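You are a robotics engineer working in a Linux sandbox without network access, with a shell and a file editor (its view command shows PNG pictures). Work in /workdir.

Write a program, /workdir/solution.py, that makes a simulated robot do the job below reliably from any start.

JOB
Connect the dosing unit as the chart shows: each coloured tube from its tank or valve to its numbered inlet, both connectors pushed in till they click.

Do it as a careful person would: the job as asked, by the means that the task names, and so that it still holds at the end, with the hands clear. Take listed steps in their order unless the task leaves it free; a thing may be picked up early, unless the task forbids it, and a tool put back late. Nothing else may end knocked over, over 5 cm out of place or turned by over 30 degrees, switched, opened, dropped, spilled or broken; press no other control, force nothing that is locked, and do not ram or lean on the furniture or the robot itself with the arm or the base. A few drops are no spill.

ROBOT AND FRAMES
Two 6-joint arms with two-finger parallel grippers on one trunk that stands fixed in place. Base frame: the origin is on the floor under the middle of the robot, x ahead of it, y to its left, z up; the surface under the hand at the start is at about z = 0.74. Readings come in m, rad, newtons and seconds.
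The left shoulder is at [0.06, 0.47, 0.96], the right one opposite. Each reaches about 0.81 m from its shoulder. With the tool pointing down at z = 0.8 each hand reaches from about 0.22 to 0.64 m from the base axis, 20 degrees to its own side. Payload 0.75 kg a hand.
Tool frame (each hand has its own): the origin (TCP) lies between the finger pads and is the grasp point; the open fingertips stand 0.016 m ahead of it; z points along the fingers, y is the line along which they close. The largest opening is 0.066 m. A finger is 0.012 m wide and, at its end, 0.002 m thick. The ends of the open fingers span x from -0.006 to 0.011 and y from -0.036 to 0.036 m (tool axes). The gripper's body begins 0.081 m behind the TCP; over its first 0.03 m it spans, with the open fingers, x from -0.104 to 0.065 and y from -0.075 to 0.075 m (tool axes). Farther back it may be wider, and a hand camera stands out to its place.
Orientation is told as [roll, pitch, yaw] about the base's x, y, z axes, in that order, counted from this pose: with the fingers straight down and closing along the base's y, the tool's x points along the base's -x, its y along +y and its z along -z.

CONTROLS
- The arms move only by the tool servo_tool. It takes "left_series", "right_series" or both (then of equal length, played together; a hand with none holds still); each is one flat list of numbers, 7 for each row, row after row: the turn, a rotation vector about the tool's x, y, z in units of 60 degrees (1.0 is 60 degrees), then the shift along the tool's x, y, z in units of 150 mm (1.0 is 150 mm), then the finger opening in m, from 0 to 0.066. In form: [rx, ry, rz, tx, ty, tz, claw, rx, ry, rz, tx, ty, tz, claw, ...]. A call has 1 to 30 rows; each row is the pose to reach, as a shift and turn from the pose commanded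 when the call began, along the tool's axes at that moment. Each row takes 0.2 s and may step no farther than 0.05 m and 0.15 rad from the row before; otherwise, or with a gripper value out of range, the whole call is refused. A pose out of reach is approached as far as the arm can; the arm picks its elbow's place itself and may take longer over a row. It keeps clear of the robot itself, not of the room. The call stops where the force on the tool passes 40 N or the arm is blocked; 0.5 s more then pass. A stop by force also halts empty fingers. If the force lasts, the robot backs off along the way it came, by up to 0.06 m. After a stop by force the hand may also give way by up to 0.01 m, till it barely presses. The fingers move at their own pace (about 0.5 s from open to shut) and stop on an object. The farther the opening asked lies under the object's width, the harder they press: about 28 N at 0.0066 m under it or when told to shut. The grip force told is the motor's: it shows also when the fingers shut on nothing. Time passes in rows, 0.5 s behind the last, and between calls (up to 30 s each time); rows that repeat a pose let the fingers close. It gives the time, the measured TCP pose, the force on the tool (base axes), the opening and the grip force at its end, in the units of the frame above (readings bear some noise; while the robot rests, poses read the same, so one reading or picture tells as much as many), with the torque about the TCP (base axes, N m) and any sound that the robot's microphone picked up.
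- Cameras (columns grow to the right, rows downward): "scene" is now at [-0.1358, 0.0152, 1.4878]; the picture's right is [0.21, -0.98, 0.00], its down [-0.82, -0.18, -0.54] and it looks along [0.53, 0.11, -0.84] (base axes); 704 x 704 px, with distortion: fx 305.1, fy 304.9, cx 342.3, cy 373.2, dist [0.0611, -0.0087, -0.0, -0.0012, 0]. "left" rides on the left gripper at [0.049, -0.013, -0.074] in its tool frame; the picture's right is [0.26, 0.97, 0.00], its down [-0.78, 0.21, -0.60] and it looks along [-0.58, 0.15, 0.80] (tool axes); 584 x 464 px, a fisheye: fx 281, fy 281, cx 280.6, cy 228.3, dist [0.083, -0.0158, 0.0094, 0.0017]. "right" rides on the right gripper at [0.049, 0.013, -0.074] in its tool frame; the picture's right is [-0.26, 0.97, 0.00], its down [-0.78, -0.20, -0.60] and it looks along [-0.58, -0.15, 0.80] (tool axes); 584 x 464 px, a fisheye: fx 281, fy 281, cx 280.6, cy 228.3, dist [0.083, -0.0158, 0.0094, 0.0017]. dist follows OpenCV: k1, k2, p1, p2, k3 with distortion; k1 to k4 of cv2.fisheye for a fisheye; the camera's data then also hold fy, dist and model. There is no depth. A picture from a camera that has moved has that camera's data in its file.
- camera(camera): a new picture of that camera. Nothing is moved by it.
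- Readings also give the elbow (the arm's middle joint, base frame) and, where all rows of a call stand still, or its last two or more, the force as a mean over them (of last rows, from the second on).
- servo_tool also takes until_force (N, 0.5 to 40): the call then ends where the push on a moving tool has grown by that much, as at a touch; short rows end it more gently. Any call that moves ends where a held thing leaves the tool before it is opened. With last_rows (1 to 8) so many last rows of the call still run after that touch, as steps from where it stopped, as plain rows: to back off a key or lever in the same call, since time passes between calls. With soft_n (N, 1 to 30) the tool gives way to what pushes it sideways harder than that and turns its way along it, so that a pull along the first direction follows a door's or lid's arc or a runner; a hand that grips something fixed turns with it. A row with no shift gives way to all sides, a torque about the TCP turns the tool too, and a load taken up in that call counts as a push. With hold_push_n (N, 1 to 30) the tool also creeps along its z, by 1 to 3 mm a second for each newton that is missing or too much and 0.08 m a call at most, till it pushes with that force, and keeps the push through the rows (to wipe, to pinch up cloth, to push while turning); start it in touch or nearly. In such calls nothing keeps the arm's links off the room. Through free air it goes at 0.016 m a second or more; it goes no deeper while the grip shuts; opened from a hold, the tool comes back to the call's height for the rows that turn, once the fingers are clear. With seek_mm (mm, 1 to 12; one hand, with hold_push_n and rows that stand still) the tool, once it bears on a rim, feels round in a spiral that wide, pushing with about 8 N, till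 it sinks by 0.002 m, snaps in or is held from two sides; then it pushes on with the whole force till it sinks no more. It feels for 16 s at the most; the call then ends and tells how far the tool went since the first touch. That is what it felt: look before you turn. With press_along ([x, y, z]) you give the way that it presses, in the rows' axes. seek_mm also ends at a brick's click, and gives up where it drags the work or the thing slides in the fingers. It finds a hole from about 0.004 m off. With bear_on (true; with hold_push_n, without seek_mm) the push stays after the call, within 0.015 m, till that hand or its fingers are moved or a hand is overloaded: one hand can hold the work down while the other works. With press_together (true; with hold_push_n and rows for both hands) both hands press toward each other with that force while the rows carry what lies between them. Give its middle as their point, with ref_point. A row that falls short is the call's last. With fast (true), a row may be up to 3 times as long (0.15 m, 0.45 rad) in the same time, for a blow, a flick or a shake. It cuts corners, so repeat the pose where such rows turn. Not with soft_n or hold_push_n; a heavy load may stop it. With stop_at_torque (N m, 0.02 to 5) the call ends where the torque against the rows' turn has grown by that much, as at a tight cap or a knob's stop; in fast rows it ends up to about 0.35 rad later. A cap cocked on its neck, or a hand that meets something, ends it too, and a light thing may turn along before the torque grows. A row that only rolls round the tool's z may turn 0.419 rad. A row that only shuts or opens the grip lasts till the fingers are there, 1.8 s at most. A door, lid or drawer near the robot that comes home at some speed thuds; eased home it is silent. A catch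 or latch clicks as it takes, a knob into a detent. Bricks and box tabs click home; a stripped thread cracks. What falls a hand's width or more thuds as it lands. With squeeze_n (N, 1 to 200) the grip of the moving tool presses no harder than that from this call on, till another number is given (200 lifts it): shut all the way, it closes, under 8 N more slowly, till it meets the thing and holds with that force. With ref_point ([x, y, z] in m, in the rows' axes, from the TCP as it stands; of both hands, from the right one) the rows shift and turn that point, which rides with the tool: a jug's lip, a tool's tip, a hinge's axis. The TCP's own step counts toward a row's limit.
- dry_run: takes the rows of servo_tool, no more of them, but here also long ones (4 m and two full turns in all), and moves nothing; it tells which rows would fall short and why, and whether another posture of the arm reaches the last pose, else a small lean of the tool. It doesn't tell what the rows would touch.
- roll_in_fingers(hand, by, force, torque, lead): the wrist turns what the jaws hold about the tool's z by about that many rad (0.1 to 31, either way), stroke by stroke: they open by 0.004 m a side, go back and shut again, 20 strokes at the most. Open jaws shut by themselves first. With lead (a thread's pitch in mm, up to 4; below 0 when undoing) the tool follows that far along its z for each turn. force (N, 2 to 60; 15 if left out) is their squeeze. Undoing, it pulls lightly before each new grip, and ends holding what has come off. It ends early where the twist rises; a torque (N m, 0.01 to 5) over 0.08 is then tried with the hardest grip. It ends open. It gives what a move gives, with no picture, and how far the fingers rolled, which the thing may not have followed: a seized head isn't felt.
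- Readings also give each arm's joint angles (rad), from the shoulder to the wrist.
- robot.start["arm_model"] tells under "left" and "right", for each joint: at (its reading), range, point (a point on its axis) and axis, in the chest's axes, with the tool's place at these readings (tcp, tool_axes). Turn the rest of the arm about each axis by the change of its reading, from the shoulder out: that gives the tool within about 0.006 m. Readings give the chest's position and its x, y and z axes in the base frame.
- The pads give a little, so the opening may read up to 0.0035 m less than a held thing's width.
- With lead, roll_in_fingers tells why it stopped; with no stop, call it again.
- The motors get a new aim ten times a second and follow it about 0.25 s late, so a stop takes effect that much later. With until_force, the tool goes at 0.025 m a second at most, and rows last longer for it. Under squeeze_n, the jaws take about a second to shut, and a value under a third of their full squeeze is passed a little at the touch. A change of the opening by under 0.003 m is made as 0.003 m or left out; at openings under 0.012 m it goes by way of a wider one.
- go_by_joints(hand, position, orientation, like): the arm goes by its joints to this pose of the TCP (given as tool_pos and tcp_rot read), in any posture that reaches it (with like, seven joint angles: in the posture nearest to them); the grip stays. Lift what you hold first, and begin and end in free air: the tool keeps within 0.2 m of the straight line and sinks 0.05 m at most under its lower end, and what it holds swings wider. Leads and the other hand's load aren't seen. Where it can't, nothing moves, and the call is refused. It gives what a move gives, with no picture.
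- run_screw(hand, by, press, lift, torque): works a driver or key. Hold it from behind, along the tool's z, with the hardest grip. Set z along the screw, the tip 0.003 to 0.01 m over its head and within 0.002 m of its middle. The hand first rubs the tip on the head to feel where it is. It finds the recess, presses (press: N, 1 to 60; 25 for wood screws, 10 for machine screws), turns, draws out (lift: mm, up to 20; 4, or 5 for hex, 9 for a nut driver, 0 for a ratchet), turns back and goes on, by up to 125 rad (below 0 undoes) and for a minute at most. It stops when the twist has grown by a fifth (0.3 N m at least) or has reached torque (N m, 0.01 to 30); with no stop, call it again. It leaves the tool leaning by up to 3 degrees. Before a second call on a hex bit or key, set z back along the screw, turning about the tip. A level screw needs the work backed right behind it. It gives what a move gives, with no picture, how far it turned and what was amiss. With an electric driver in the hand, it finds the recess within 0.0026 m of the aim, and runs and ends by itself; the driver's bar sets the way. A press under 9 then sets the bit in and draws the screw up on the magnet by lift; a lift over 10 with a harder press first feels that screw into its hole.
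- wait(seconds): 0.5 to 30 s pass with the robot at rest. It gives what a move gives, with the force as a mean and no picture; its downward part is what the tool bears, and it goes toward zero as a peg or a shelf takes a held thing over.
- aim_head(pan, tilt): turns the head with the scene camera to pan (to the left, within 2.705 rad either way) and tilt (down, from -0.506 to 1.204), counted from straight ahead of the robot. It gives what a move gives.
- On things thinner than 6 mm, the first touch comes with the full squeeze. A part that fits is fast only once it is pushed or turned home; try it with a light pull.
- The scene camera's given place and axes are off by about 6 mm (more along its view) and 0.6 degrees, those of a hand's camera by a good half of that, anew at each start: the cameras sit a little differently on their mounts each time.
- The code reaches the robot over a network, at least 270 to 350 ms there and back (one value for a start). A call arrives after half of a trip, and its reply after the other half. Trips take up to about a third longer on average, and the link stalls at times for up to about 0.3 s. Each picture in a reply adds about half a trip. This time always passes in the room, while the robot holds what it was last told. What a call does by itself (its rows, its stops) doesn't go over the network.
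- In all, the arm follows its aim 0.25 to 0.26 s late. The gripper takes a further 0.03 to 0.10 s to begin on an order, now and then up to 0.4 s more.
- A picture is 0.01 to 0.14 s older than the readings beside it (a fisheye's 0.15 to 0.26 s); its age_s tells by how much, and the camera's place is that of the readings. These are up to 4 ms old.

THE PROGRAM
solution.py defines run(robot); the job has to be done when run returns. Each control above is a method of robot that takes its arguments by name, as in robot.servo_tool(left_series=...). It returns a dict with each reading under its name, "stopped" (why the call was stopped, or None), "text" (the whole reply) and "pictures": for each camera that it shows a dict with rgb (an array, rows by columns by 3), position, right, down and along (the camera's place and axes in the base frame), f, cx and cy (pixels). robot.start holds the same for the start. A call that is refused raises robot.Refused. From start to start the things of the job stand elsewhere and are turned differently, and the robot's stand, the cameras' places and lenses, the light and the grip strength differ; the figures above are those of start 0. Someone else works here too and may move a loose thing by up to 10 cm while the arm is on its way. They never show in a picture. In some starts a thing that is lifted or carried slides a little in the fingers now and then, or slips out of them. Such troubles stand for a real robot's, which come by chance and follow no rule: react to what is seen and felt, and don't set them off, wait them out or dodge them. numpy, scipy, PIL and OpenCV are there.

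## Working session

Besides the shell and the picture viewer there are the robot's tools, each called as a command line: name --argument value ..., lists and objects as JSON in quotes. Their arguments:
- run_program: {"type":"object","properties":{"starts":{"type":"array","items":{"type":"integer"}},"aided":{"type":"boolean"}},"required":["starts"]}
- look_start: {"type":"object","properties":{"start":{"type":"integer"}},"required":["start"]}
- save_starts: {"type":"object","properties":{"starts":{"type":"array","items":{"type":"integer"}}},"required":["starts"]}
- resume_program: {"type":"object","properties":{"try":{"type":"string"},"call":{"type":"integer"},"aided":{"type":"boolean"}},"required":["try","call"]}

Start 0 reads:
t: 0.0
left_tool_pos: [0.3644, 0.2035, 1.0263]
left_tcp_rot: [0.011, 0.01, -0.004]
left_wrist_force: [0.3, -0.6, 0.0]
left_moment: [-0.02, -0.01, 0.01]
left_gripper_width: 0.066
left_gripper_force: 0.0
left_joint angles: [0.719, 0.166, 0.0, 1.471, 0.0, 1.52, 0.716]
left_elbow: [0.142, 0.3988, 1.2462]
right_tool_pos: [0.2643, -0.1148, 1.0643]
right_tcp_rot: [-0.012, 0.011, 0.003]
right_wrist_force: [-0.8, 0.2, 0.6]
right_moment: [0.0, 0.01, -0.01]
right_gripper_width: 0.066
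right_gripper_force: 0.1
right_joint angles: [1.047, 0.185, 0.0, 1.319, 0.003, 1.655, 1.042]
right_elbow: [0.117, -0.372, 1.2439]
chest position: [0.0, 0.0001, 0.9601]
chest axes: [[1.0, 0.0, 0.0], [0.0, 1.0, 0.0], [0.0, 0.0, 1.0]]
head pan, tilt: [0.211, 1.002]
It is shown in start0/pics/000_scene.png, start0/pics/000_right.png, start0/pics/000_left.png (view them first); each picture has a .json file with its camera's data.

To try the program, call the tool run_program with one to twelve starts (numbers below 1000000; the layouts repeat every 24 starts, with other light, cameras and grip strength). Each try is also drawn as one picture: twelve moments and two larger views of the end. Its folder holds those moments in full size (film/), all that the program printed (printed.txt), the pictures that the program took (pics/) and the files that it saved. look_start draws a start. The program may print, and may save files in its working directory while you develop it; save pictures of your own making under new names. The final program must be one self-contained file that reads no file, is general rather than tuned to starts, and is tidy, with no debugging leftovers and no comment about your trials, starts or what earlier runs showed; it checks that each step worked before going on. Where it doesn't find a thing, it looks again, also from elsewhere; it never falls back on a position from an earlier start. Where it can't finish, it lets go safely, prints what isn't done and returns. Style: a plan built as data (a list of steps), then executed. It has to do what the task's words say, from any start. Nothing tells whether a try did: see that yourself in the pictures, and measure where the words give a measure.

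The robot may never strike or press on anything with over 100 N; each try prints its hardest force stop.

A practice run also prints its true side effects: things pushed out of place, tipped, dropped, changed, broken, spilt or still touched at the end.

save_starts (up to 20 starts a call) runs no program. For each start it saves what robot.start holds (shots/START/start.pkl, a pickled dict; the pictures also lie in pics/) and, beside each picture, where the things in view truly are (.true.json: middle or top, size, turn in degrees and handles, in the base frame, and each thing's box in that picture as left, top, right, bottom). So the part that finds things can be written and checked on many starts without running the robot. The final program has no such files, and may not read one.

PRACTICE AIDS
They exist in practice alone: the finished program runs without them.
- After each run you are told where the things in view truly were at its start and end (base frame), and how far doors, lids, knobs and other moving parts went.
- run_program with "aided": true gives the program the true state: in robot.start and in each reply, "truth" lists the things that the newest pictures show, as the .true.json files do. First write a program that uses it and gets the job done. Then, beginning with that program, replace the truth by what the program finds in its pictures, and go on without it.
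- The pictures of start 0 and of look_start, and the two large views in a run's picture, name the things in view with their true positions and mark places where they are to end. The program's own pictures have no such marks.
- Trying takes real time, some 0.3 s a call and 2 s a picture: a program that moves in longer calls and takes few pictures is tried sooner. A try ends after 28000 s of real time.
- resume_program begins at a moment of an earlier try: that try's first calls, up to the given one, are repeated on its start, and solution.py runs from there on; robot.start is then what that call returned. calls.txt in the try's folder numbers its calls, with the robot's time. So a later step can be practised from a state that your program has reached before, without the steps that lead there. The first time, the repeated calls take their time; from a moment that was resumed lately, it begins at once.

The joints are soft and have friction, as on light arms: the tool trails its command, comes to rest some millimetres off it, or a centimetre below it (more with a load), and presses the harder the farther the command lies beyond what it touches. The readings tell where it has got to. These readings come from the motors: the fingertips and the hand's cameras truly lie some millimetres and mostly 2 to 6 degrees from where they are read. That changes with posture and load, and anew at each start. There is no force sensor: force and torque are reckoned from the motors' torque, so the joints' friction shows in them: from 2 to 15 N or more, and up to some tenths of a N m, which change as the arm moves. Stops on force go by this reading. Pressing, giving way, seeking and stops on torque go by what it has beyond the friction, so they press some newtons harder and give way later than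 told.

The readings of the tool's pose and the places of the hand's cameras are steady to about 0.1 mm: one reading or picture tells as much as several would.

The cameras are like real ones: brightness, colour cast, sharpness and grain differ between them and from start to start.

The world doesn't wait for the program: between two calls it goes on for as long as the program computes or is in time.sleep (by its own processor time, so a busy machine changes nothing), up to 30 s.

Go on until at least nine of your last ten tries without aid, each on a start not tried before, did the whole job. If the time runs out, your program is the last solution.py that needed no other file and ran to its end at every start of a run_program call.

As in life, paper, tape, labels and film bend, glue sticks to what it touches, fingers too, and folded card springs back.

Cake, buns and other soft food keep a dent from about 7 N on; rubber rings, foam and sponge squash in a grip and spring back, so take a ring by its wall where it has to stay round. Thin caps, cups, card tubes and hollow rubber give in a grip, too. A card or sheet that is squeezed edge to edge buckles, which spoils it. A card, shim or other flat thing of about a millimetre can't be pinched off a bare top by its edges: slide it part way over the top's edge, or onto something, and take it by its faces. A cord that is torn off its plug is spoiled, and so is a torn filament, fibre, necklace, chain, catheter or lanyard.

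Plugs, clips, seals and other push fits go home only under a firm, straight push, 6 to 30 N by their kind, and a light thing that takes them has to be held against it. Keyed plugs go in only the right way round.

```bash
cd /workdir; ls -laR . | head -50; cat start0/pics/*.json; nproc; free -g; python3 -c "import cv2, scipy, numpy; print(cv2.__version__, scipy.__version__, numpy.__version__)"; pip list 2>/dev/null
```

```text
.:
total 16
drwxr-xr-x  4 agent agent 4096 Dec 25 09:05 .
drwxr-xr-x 22 root  root  4096 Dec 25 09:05 ..
drwxr-xr-x  2 agent agent 4096 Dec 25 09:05 pics
drwxr-xr-x  3 agent agent 4096 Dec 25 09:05 start0

./pics:
total 8
drwxr-xr-x 2 agent agent 4096 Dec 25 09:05 .
drwxr-xr-x 4 agent agent 4096 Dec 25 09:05 ..

./start0:
total 12
drwxr-xr-x 3 agent agent 4096 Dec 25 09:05 .
drwxr-xr-x 4 agent agent 4096 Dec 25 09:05 ..
drwxr-xr-x 2 agent agent 4096 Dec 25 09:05 pics

./start0/pics:
total 1532
drwxr-xr-x 2 agent agent   4096 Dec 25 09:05 .
drwxr-xr-x 3 agent agent   4096 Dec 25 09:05 ..
-rw-r--r-- 1 agent agent    271 Jan  1  1970 000_left.json
-rw-r--r-- 1 agent agent 409405 Jan  1  1970 000_left.png
-rw-r--r-- 1 agent agent    275 Jan  1  1970 000_right.json
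-rw-r--r-- 1 agent agent 400467 Jan  1  1970 000_right.png
-rw-r--r-- 1 agent agent    275 Jan  1  1970 000_scene.json
-rw-r--r-- 1 agent agent 735374 Jan  1  1970 000_scene.png
{"position": [0.3164, 0.1899, 1.1005], "right": [-0.2525, 0.9676, 0.013], "down": [0.7833, 0.1965, 0.5897], "along": [0.568, 0.1591, -0.8075], "f": 281.0, "cx": 280.6, "cy": 228.3, "fy": 281.0, "dist": [0.083, -0.0158, 0.0094, 0.0017], "model": "fisheye", "age_s": 0.238}{"position": [0.2159, -0.1024, 1.1386], "right": [0.2525, 0.9675, -0.0153], "down": [0.7824, -0.1948, 0.5914], "along": [0.5692, -0.1612, -0.8063], "f": 281.0, "cx": 280.6, "cy": 228.3, "fy": 281.0, "dist": [0.083, -0.0158, 0.0094, 0.0017], "model": "fisheye", "age_s": 0.25}{"position": [-0.1358, 0.0152, 1.4878], "right": [0.2096, -0.9778, 0.0], "down": [-0.8234, -0.1765, -0.5393], "along": [0.5273, 0.113, -0.8421], "f": 305.1, "cx": 342.3, "cy": 373.2, "fy": 304.9, "dist": [0.0611, -0.0087, -0.0, -0.0012, 0], "model": "radial", "age_s": 0.038}2
               total        used        free      shared  buff/cache   available
Mem:               3           0           3           0           0           3
Swap:              0           0           0
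4.12.0 1.16.1 2.3.5
```

View /workdir/start0/pics/000_scene.png

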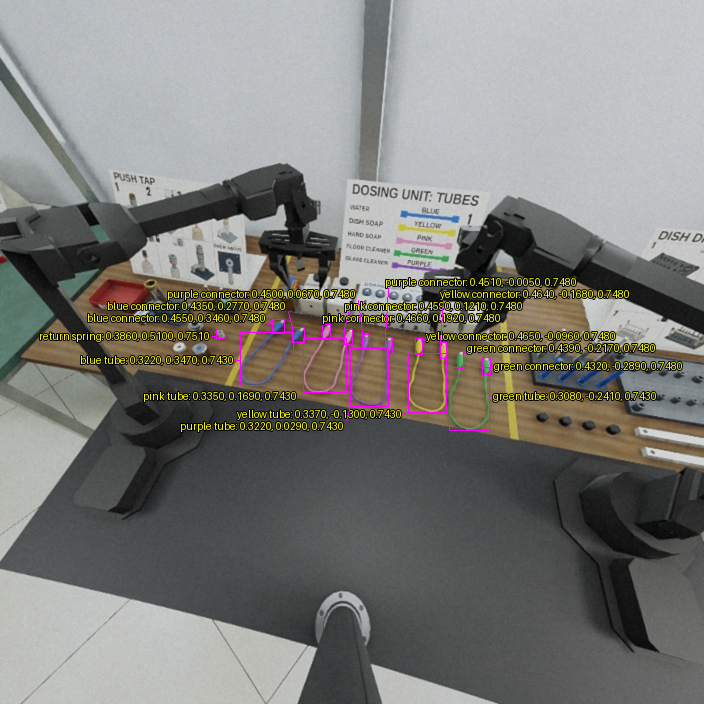

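View /workdir/start0/pics/000_left.png

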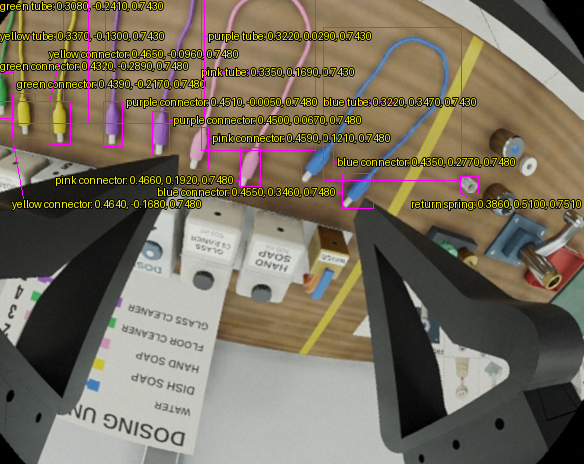

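View /workdir/start0/pics/000_right.png

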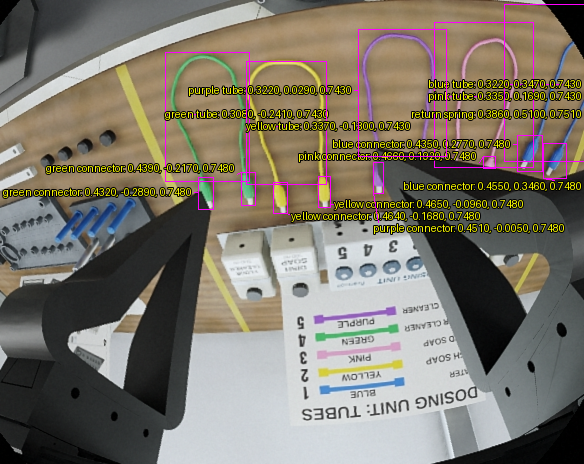

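save_starts --starts '[0,1,2,3,4,5,6,7,8,9,10,11]'

```text
shots/0: start.pkl, pics/000_scene.true.json, pics/000_right.true.json, pics/000_left.true.json
shots/1: start.pkl, pics/000_scene.true.json, pics/000_right.true.json, pics/000_left.true.json
shots/2: start.pkl, pics/000_scene.true.json, pics/000_right.true.json, pics/000_left.true.json
shots/3: start.pkl, pics/000_scene.true.json, pics/000_right.true.json, pics/000_left.true.json
shots/4: start.pkl, pics/000_scene.true.json, pics/000_right.true.json, pics/000_left.true.json
shots/5: start.pkl, pics/000_scene.true.json, pics/000_right.true.json, pics/000_left.true.json
shots/6: start.pkl, pics/000_scene.true.json, pics/000_right.true.json, pics/000_left.true.json
shots/7: start.pkl, pics/000_scene.true.json, pics/000_right.true.json, pics/000_left.true.json
shots/8: start.pkl, pics/000_scene.true.json, pics/000_right.true.json, pics/000_left.true.json
shots/9: start.pkl, pics/000_scene.true.json, pics/000_right.true.json, pics/000_left.true.json
shots/10: start.pkl, pics/000_scene.true.json, pics/000_right.true.json, pics/000_left.true.json
shots/11: start.pkl, pics/000_scene.true.json, pics/000_right.true.json, pics/000_left.true.json
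```

```bash
cd /workdir; ls -R shots/0; cat shots/0/pics/000_scene.true.json; echo; python3 -c "
import pickle
s=pickle.load(open('shots/0/start.pkl','rb'))
for k,v in s.items():
    if k=='pictures':
        for c,p in v.items(): print(c,{a:(b if a!='rgb' else b.shape) for a,b in p.items()})
    else: print(k,':',v)
"
```

```text
shots/0:
pics
start.pkl

shots/0/pics:
000_left.json
000_left.png
000_left.true.json
000_right.json
000_right.png
000_right.true.json
000_scene.json
000_scene.png
000_scene.true.json
{"time_s": 0.0, "things": [{"name": "green tube", "centre": [0.308, -0.241, 0.743], "corners": [[0.235, -0.209, 0.742], [0.24, -0.267, 0.742], [0.405, -0.286, 0.748], [0.412, -0.214, 0.748]], "top_z": 0.748, "box": [449, 367, 489, 430]}, {"name": "green connector", "centre": [0.439, -0.217, 0.748], "size": [0.017, 0.017, 0.058], "yaw": -95.0, "tilt": 90, "foot_top_z": [0.74, 0.757], "box": [457, 351, 463, 368]}, {"name": "green connector", "centre": [0.432, -0.289, 0.748], "size": [0.017, 0.017, 0.058], "yaw": -95.0, "tilt": 90, "foot_top_z": [0.74, 0.757], "box": [482, 357, 490, 374]}, {"name": "pink tube", "centre": [0.335, 0.169, 0.743], "corners": [[0.262, 0.141, 0.742], [0.432, 0.123, 0.748], [0.439, 0.195, 0.748], [0.267, 0.206, 0.742]], "top_z": 0.748, "box": [303, 338, 346, 392]}, {"name": "pink connector", "centre": [0.466, 0.192, 0.748], "size": [0.017, 0.017, 0.058], "yaw": -96.0, "tilt": 90, "foot_top_z": [0.74, 0.757], "box": [322, 324, 330, 339]}, {"name": "pink connector", "centre": [0.459, 0.121, 0.748], "size": [0.017, 0.017, 0.058], "yaw": -96.0, "tilt": 90, "foot_top_z": [0.74, 0.757], "box": [344, 329, 352, 344]}, {"name": "blue tube", "centre": [0.322, 0.347, 0.743], "corners": [[0.245, 0.332, 0.742], [0.409, 0.285, 0.748], [0.429, 0.354, 0.748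], [0.262, 0.395, 0.742]], "top_z": 0.748, "box": [240, 332, 293, 385]}, {"name": "blue connector", "centre": [0.455, 0.346, 0.748], "size": [0.017, 0.017, 0.058], "yaw": -106.0, "tilt": 90, "foot_top_z": [0.74, 0.757], "box": [272, 319, 284, 333]}, {"name": "blue connector", "centre": [0.435, 0.277, 0.748], "size": [0.017, 0.017, 0.058], "yaw": -106.0, "tilt": 90, "foot_top_z": [0.74, 0.757], "box": [292, 327, 304, 342]}, {"name": "yellow tube", "centre": [0.337, -0.13, 0.743], "corners": [[0.269, -0.095, 0.742], [0.267, -0.165, 0.742], [0.437, -0.168, 0.748], [0.438, -0.096, 0.748]], "top_z": 0.748, "box": [408, 353, 446, 412]}, {"name": "yellow connector", "centre": [0.465, -0.096, 0.748], "size": [0.017, 0.017, 0.058], "yaw": -91.0, "tilt": 90, "foot_top_z": [0.74, 0.757], "box": [415, 338, 422, 354]}, {"name": "yellow connector", "centre": [0.464, -0.168, 0.748], "size": [0.017, 0.017, 0.058], "yaw": -91.0, "tilt": 90, "foot_top_z": [0.74, 0.757], "box": [440, 342, 446, 358]}, {"name": "purple tube", "centre": [0.322, 0.029, 0.743], "corners": [[0.254, 0.063, 0.742], [0.253, -0.007, 0.742], [0.424, -0.006, 0.748], [0.423, 0.066, 0.748]], "top_z": 0.748, "box": [350, 348, 388, 406]}, {"name": "purple connector", "centre": [0.45, 0.067, 0.748], "size": [0.017, 0.017, 0.058], "yaw": -89.0, "tilt": 90, "foot_top_z": [0.74, 0.757], "box": [362, 334, 369, 349]}, {"name": "purple connector", "centre": [0.451, -0.005, 0.748], "size": [0.017, 0.017, 0.058], "yaw": -89.0, "tilt": 90, "foot_top_z": [0.74, 0.757], "box": [385, 337, 392, 353]}, {"name": "return spring", "centre": [0.386, 0.51, 0.751], "size": [0.019, 0.018, 0.022], "yaw": -90.0, "tilt": 0, "foot_top_z": [0.74, 0.762], "box": [216, 329, 225, 338]}]}
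stopped : None
text : t: 0.0
left_tool_pos: [0.3644, 0.2035, 1.0263]
left_tcp_rot: [0.011, 0.01, -0.004]
left_wrist_force: [0.3, -0.6, 0.0]
left_moment: [-0.02, -0.01, 0.01]
left_gripper_width: 0.066
left_gripper_force: 0.0
left_joint angles: [0.719, 0.166, 0.0, 1.471, 0.0, 1.52, 0.716]
left_elbow: [0.142, 0.3988, 1.2462]
right_tool_pos: [0.2643, -0.1148, 1.0643]
right_tcp_rot: [-0.012, 0.011, 0.003]
right_wrist_force: [-0.8, 0.2, 0.6]
right_moment: [0.0, 0.01, -0.01]
right_gripper_width: 0.066
right_gripper_force: 0.1
right_joint angles: [1.047, 0.185, 0.0, 1.319, 0.003, 1.655, 1.042]
right_elbow: [0.117, -0.372, 1.2439]
chest position: [0.0, 0.0001, 0.9601]
chest axes: [[1.0, 0.0, 0.0], [0.0, 1.0, 0.0], [0.0, 0.0, 1.0]]
head pan, tilt: [0.211, 1.002]
t : 0.0
left_tool_pos : [0.3644, 0.2035, 1.0263]
left_tcp_rot : [0.011, 0.01, -0.004]
left_wrist_force : [0.3, -0.6, 0.0]
left_moment : [-0.02, -0.01, 0.01]
left_gripper_width : 0.066
left_gripper_force : 0.0
left_joint angles : [0.719, 0.166, 0.0, 1.471, 0.0, 1.52, 0.716]
left_elbow : [0.142, 0.3988, 1.2462]
right_tool_pos : [0.2643, -0.1148, 1.0643]
right_tcp_rot : [-0.012, 0.011, 0.003]
right_wrist_force : [-0.8, 0.2, 0.6]
right_moment : [0.0, 0.01, -0.01]
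right_gripper_width : 0.066
right_gripper_force : 0.1
right_joint angles : [1.047, 0.185, 0.0, 1.319, 0.003, 1.655, 1.042]
right_elbow : [0.117, -0.372, 1.2439]
chest position : [0.0, 0.0001, 0.9601]
chest axes : [[1.0, 0.0, 0.0], [0.0, 1.0, 0.0], [0.0, 0.0, 1.0]]
head pan, tilt : [0.211, 1.002]
scene {'position': array([-0.1358,  0.0152,  1.4878]), 'right': array([ 0.2096, -0.9778,  0.    ]), 'down': array([-0.8234, -0.1765, -0.5393]), 'along': array([ 0.5273,  0.113 , -0.8421]), 'f': 305.1, 'cx': 342.3, 'cy': 373.2, 'fy': 304.9, 'dist': array([ 0.0611, -0.0087, -0.    , -0.0012,  0.    ]), 'model': 'radial', 'age_s': 0.038, 'rgb': (704, 704, 3)}
right {'position': array([ 0.2159, -0.1024,  1.1386]), 'right': array([ 0.2525,  0.9675, -0.0153]), 'down': array([ 0.7824, -0.1948,  0.5914]), 'along': array([ 0.5692, -0.1612, -0.8063]), 'f': 281.0, 'cx': 280.6, 'cy': 228.3, 'fy': 281.0, 'dist': array([ 0.083 , -0.0158,  0.0094,  0.0017]), 'model': 'fisheye', 'age_s': 0.25, 'rgb': (464, 584, 3)}
left {'position': array([0.3164, 0.1899, 1.1005]), 'right': array([-0.2525,  0.9676,  0.013 ]), 'down': array([0.7833, 0.1965, 0.5897]), 'along': array([ 0.568 ,  0.1591, -0.8075]), 'f': 281.0, 'cx': 280.6, 'cy': 228.3, 'fy': 281.0, 'dist': array([ 0.083 , -0.0158,  0.0094,  0.0017]), 'model': 'fisheye', 'age_s': 0.238, 'rgb': (464, 584, 3)}
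arm_model : {'left': {'at': [0.7189, 0.16616, 0.0, 1.47131, -0.00017, 1.52036, 0.71524], 'range': [[-3.05433, 3.05433], [-1.81514, 1.22173], [0.0, 0.0], [0.03491, 3.10669], [-3.05433, 3.05433], [-1.8326, 2.19911], [-3.05433, 3.05433]], 'point': [[0.06, 0.47, -0.048], [0.06, 0.47, 0.0], [0.06, 0.47, 0.0], [0.1415, 0.3986, 0.286], [0.2917, 0.2672, 0.2727], [0.3668, 0.2015, 0.2661], [0.3655, 0.2026, 0.1613]], 'axis': [[0.0, 0.0, -1.0], [0.6586, 0.7525, 0.0], [0.0, 0.0, 0.0], [0.6586, 0.7525, 0.0], [-0.7508, 0.6571, 0.0666], [0.6586, 0.7525, 0.0001], [0.012, -0.0107, 0.9999]], 'slides': [False, False, False, False, False, False, False], 'tcp': [0.3645, 0.2036, 0.0663], 'tool_axes': [[-0.9999, 0.0029, 0.0113], [0.003, 0.9999, 0.0107], [-0.0112, 0.0107, -0.9999]]}, 'right': {'at': [1.04772, 0.18448, 0.0, 1.31929, 0.00279, 1.6544, 1.04266], 'range': [[-3.05433, 3.05433], [-1.81514, 1.22173], [0.0, 0.0], [0.03491, 3.10669], [-3.05433, 3.05433], [-1.8326, 2.19911], [-3.05433, 3.05433]], 'point': [[0.06, -0.47, -0.0481], [0.06, -0.47, 0.0], [0.06, -0.47, 0.0], [0.1167, -0.3716, 0.284], [0.2164, -0.1988, 0.2974], [0.2663, -0.1123, 0.3041], [0.2651, -0.1137, 0.1994]], 'axis': [[0.0, 0.0, 1.0], [-0.8663, 0.4996, 0.0], [0.0, 0.0, 0.0], [-0.8663, 0.4996, 0.0], [0.4984, 0.8643, 0.0671], [-0.8664, 0.4994, 0.0027], [-0.0106, -0.0129, -0.9999]], 'slides': [False, False, False, False, False, False, False], 'tcp': [0.2642, -0.1149, 0.1044], 'tool_axes': [[-0.9999, -0.0043, 0.0098], [-0.0044, 0.9999, -0.0129], [-0.0098, -0.0129, -0.9999]]}}
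```

save_starts --starts '[12,13,14,15,16,17,18,19,20,21,22,23]'

```text
shots/12: start.pkl, pics/000_scene.true.json, pics/000_right.true.json, pics/000_left.true.json
shots/13: start.pkl, pics/000_scene.true.json, pics/000_right.true.json, pics/000_left.true.json
shots/14: start.pkl, pics/000_scene.true.json, pics/000_right.true.json, pics/000_left.true.json
shots/15: start.pkl, pics/000_scene.true.json, pics/000_right.true.json, pics/000_left.true.json
shots/16: start.pkl, pics/000_scene.true.json, pics/000_right.true.json, pics/000_left.true.json
shots/17: start.pkl, pics/000_scene.true.json, pics/000_right.true.json, pics/000_left.true.json
shots/18: start.pkl, pics/000_scene.true.json, pics/000_right.true.json, pics/000_left.true.json
shots/19: start.pkl, pics/000_scene.true.json, pics/000_right.true.json, pics/000_left.true.json
shots/20: start.pkl, pics/000_scene.true.json, pics/000_right.true.json, pics/000_left.true.json
shots/21: start.pkl, pics/000_scene.true.json, pics/000_right.true.json, pics/000_left.true.json
shots/22: start.pkl, pics/000_scene.true.json, pics/000_right.true.json, pics/000_left.true.json
shots/23: start.pkl, pics/000_scene.true.json, pics/000_right.true.json, pics/000_left.true.json
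```

```bash
cd /workdir; mkdir -p v; cat > mont.py <<'E'
import cv2,sys,numpy as np
def mont(ims,cols,out):
    h=max(i.shape[0] for i in ims); w=max(i.shape[1] for i in ims)
    rows=(len(ims)+cols-1)//cols
    M=np.zeros((rows*h,cols*w,3),np.uint8)
    for k,i in enumerate(ims):
        M[(k//cols)*h:(k//cols)*h+i.shape[0],(k%cols)*w:(k%cols)*w+i.shape[1]]=i
    cv2.imwrite(out,M)
E
python3 -c "
from mont import *
ims=[cv2.resize(cv2.imread(f'shots/{s}/pics/000_scene.png')[150:450,180:580],None,fx=2,fy=2,interpolation=cv2.INTER_CUBIC) for s in range(0,6)]
mont(ims,2,'v/a.png')
ims=[cv2.rotate(cv2.imread(f'shots/{s}/pics/000_{c}.png'),cv2.ROTATE_180) for s in range(0,3) for c in ['left','right']]
mont(ims,2,'v/b.png')
"
```

```text
(no output)
```

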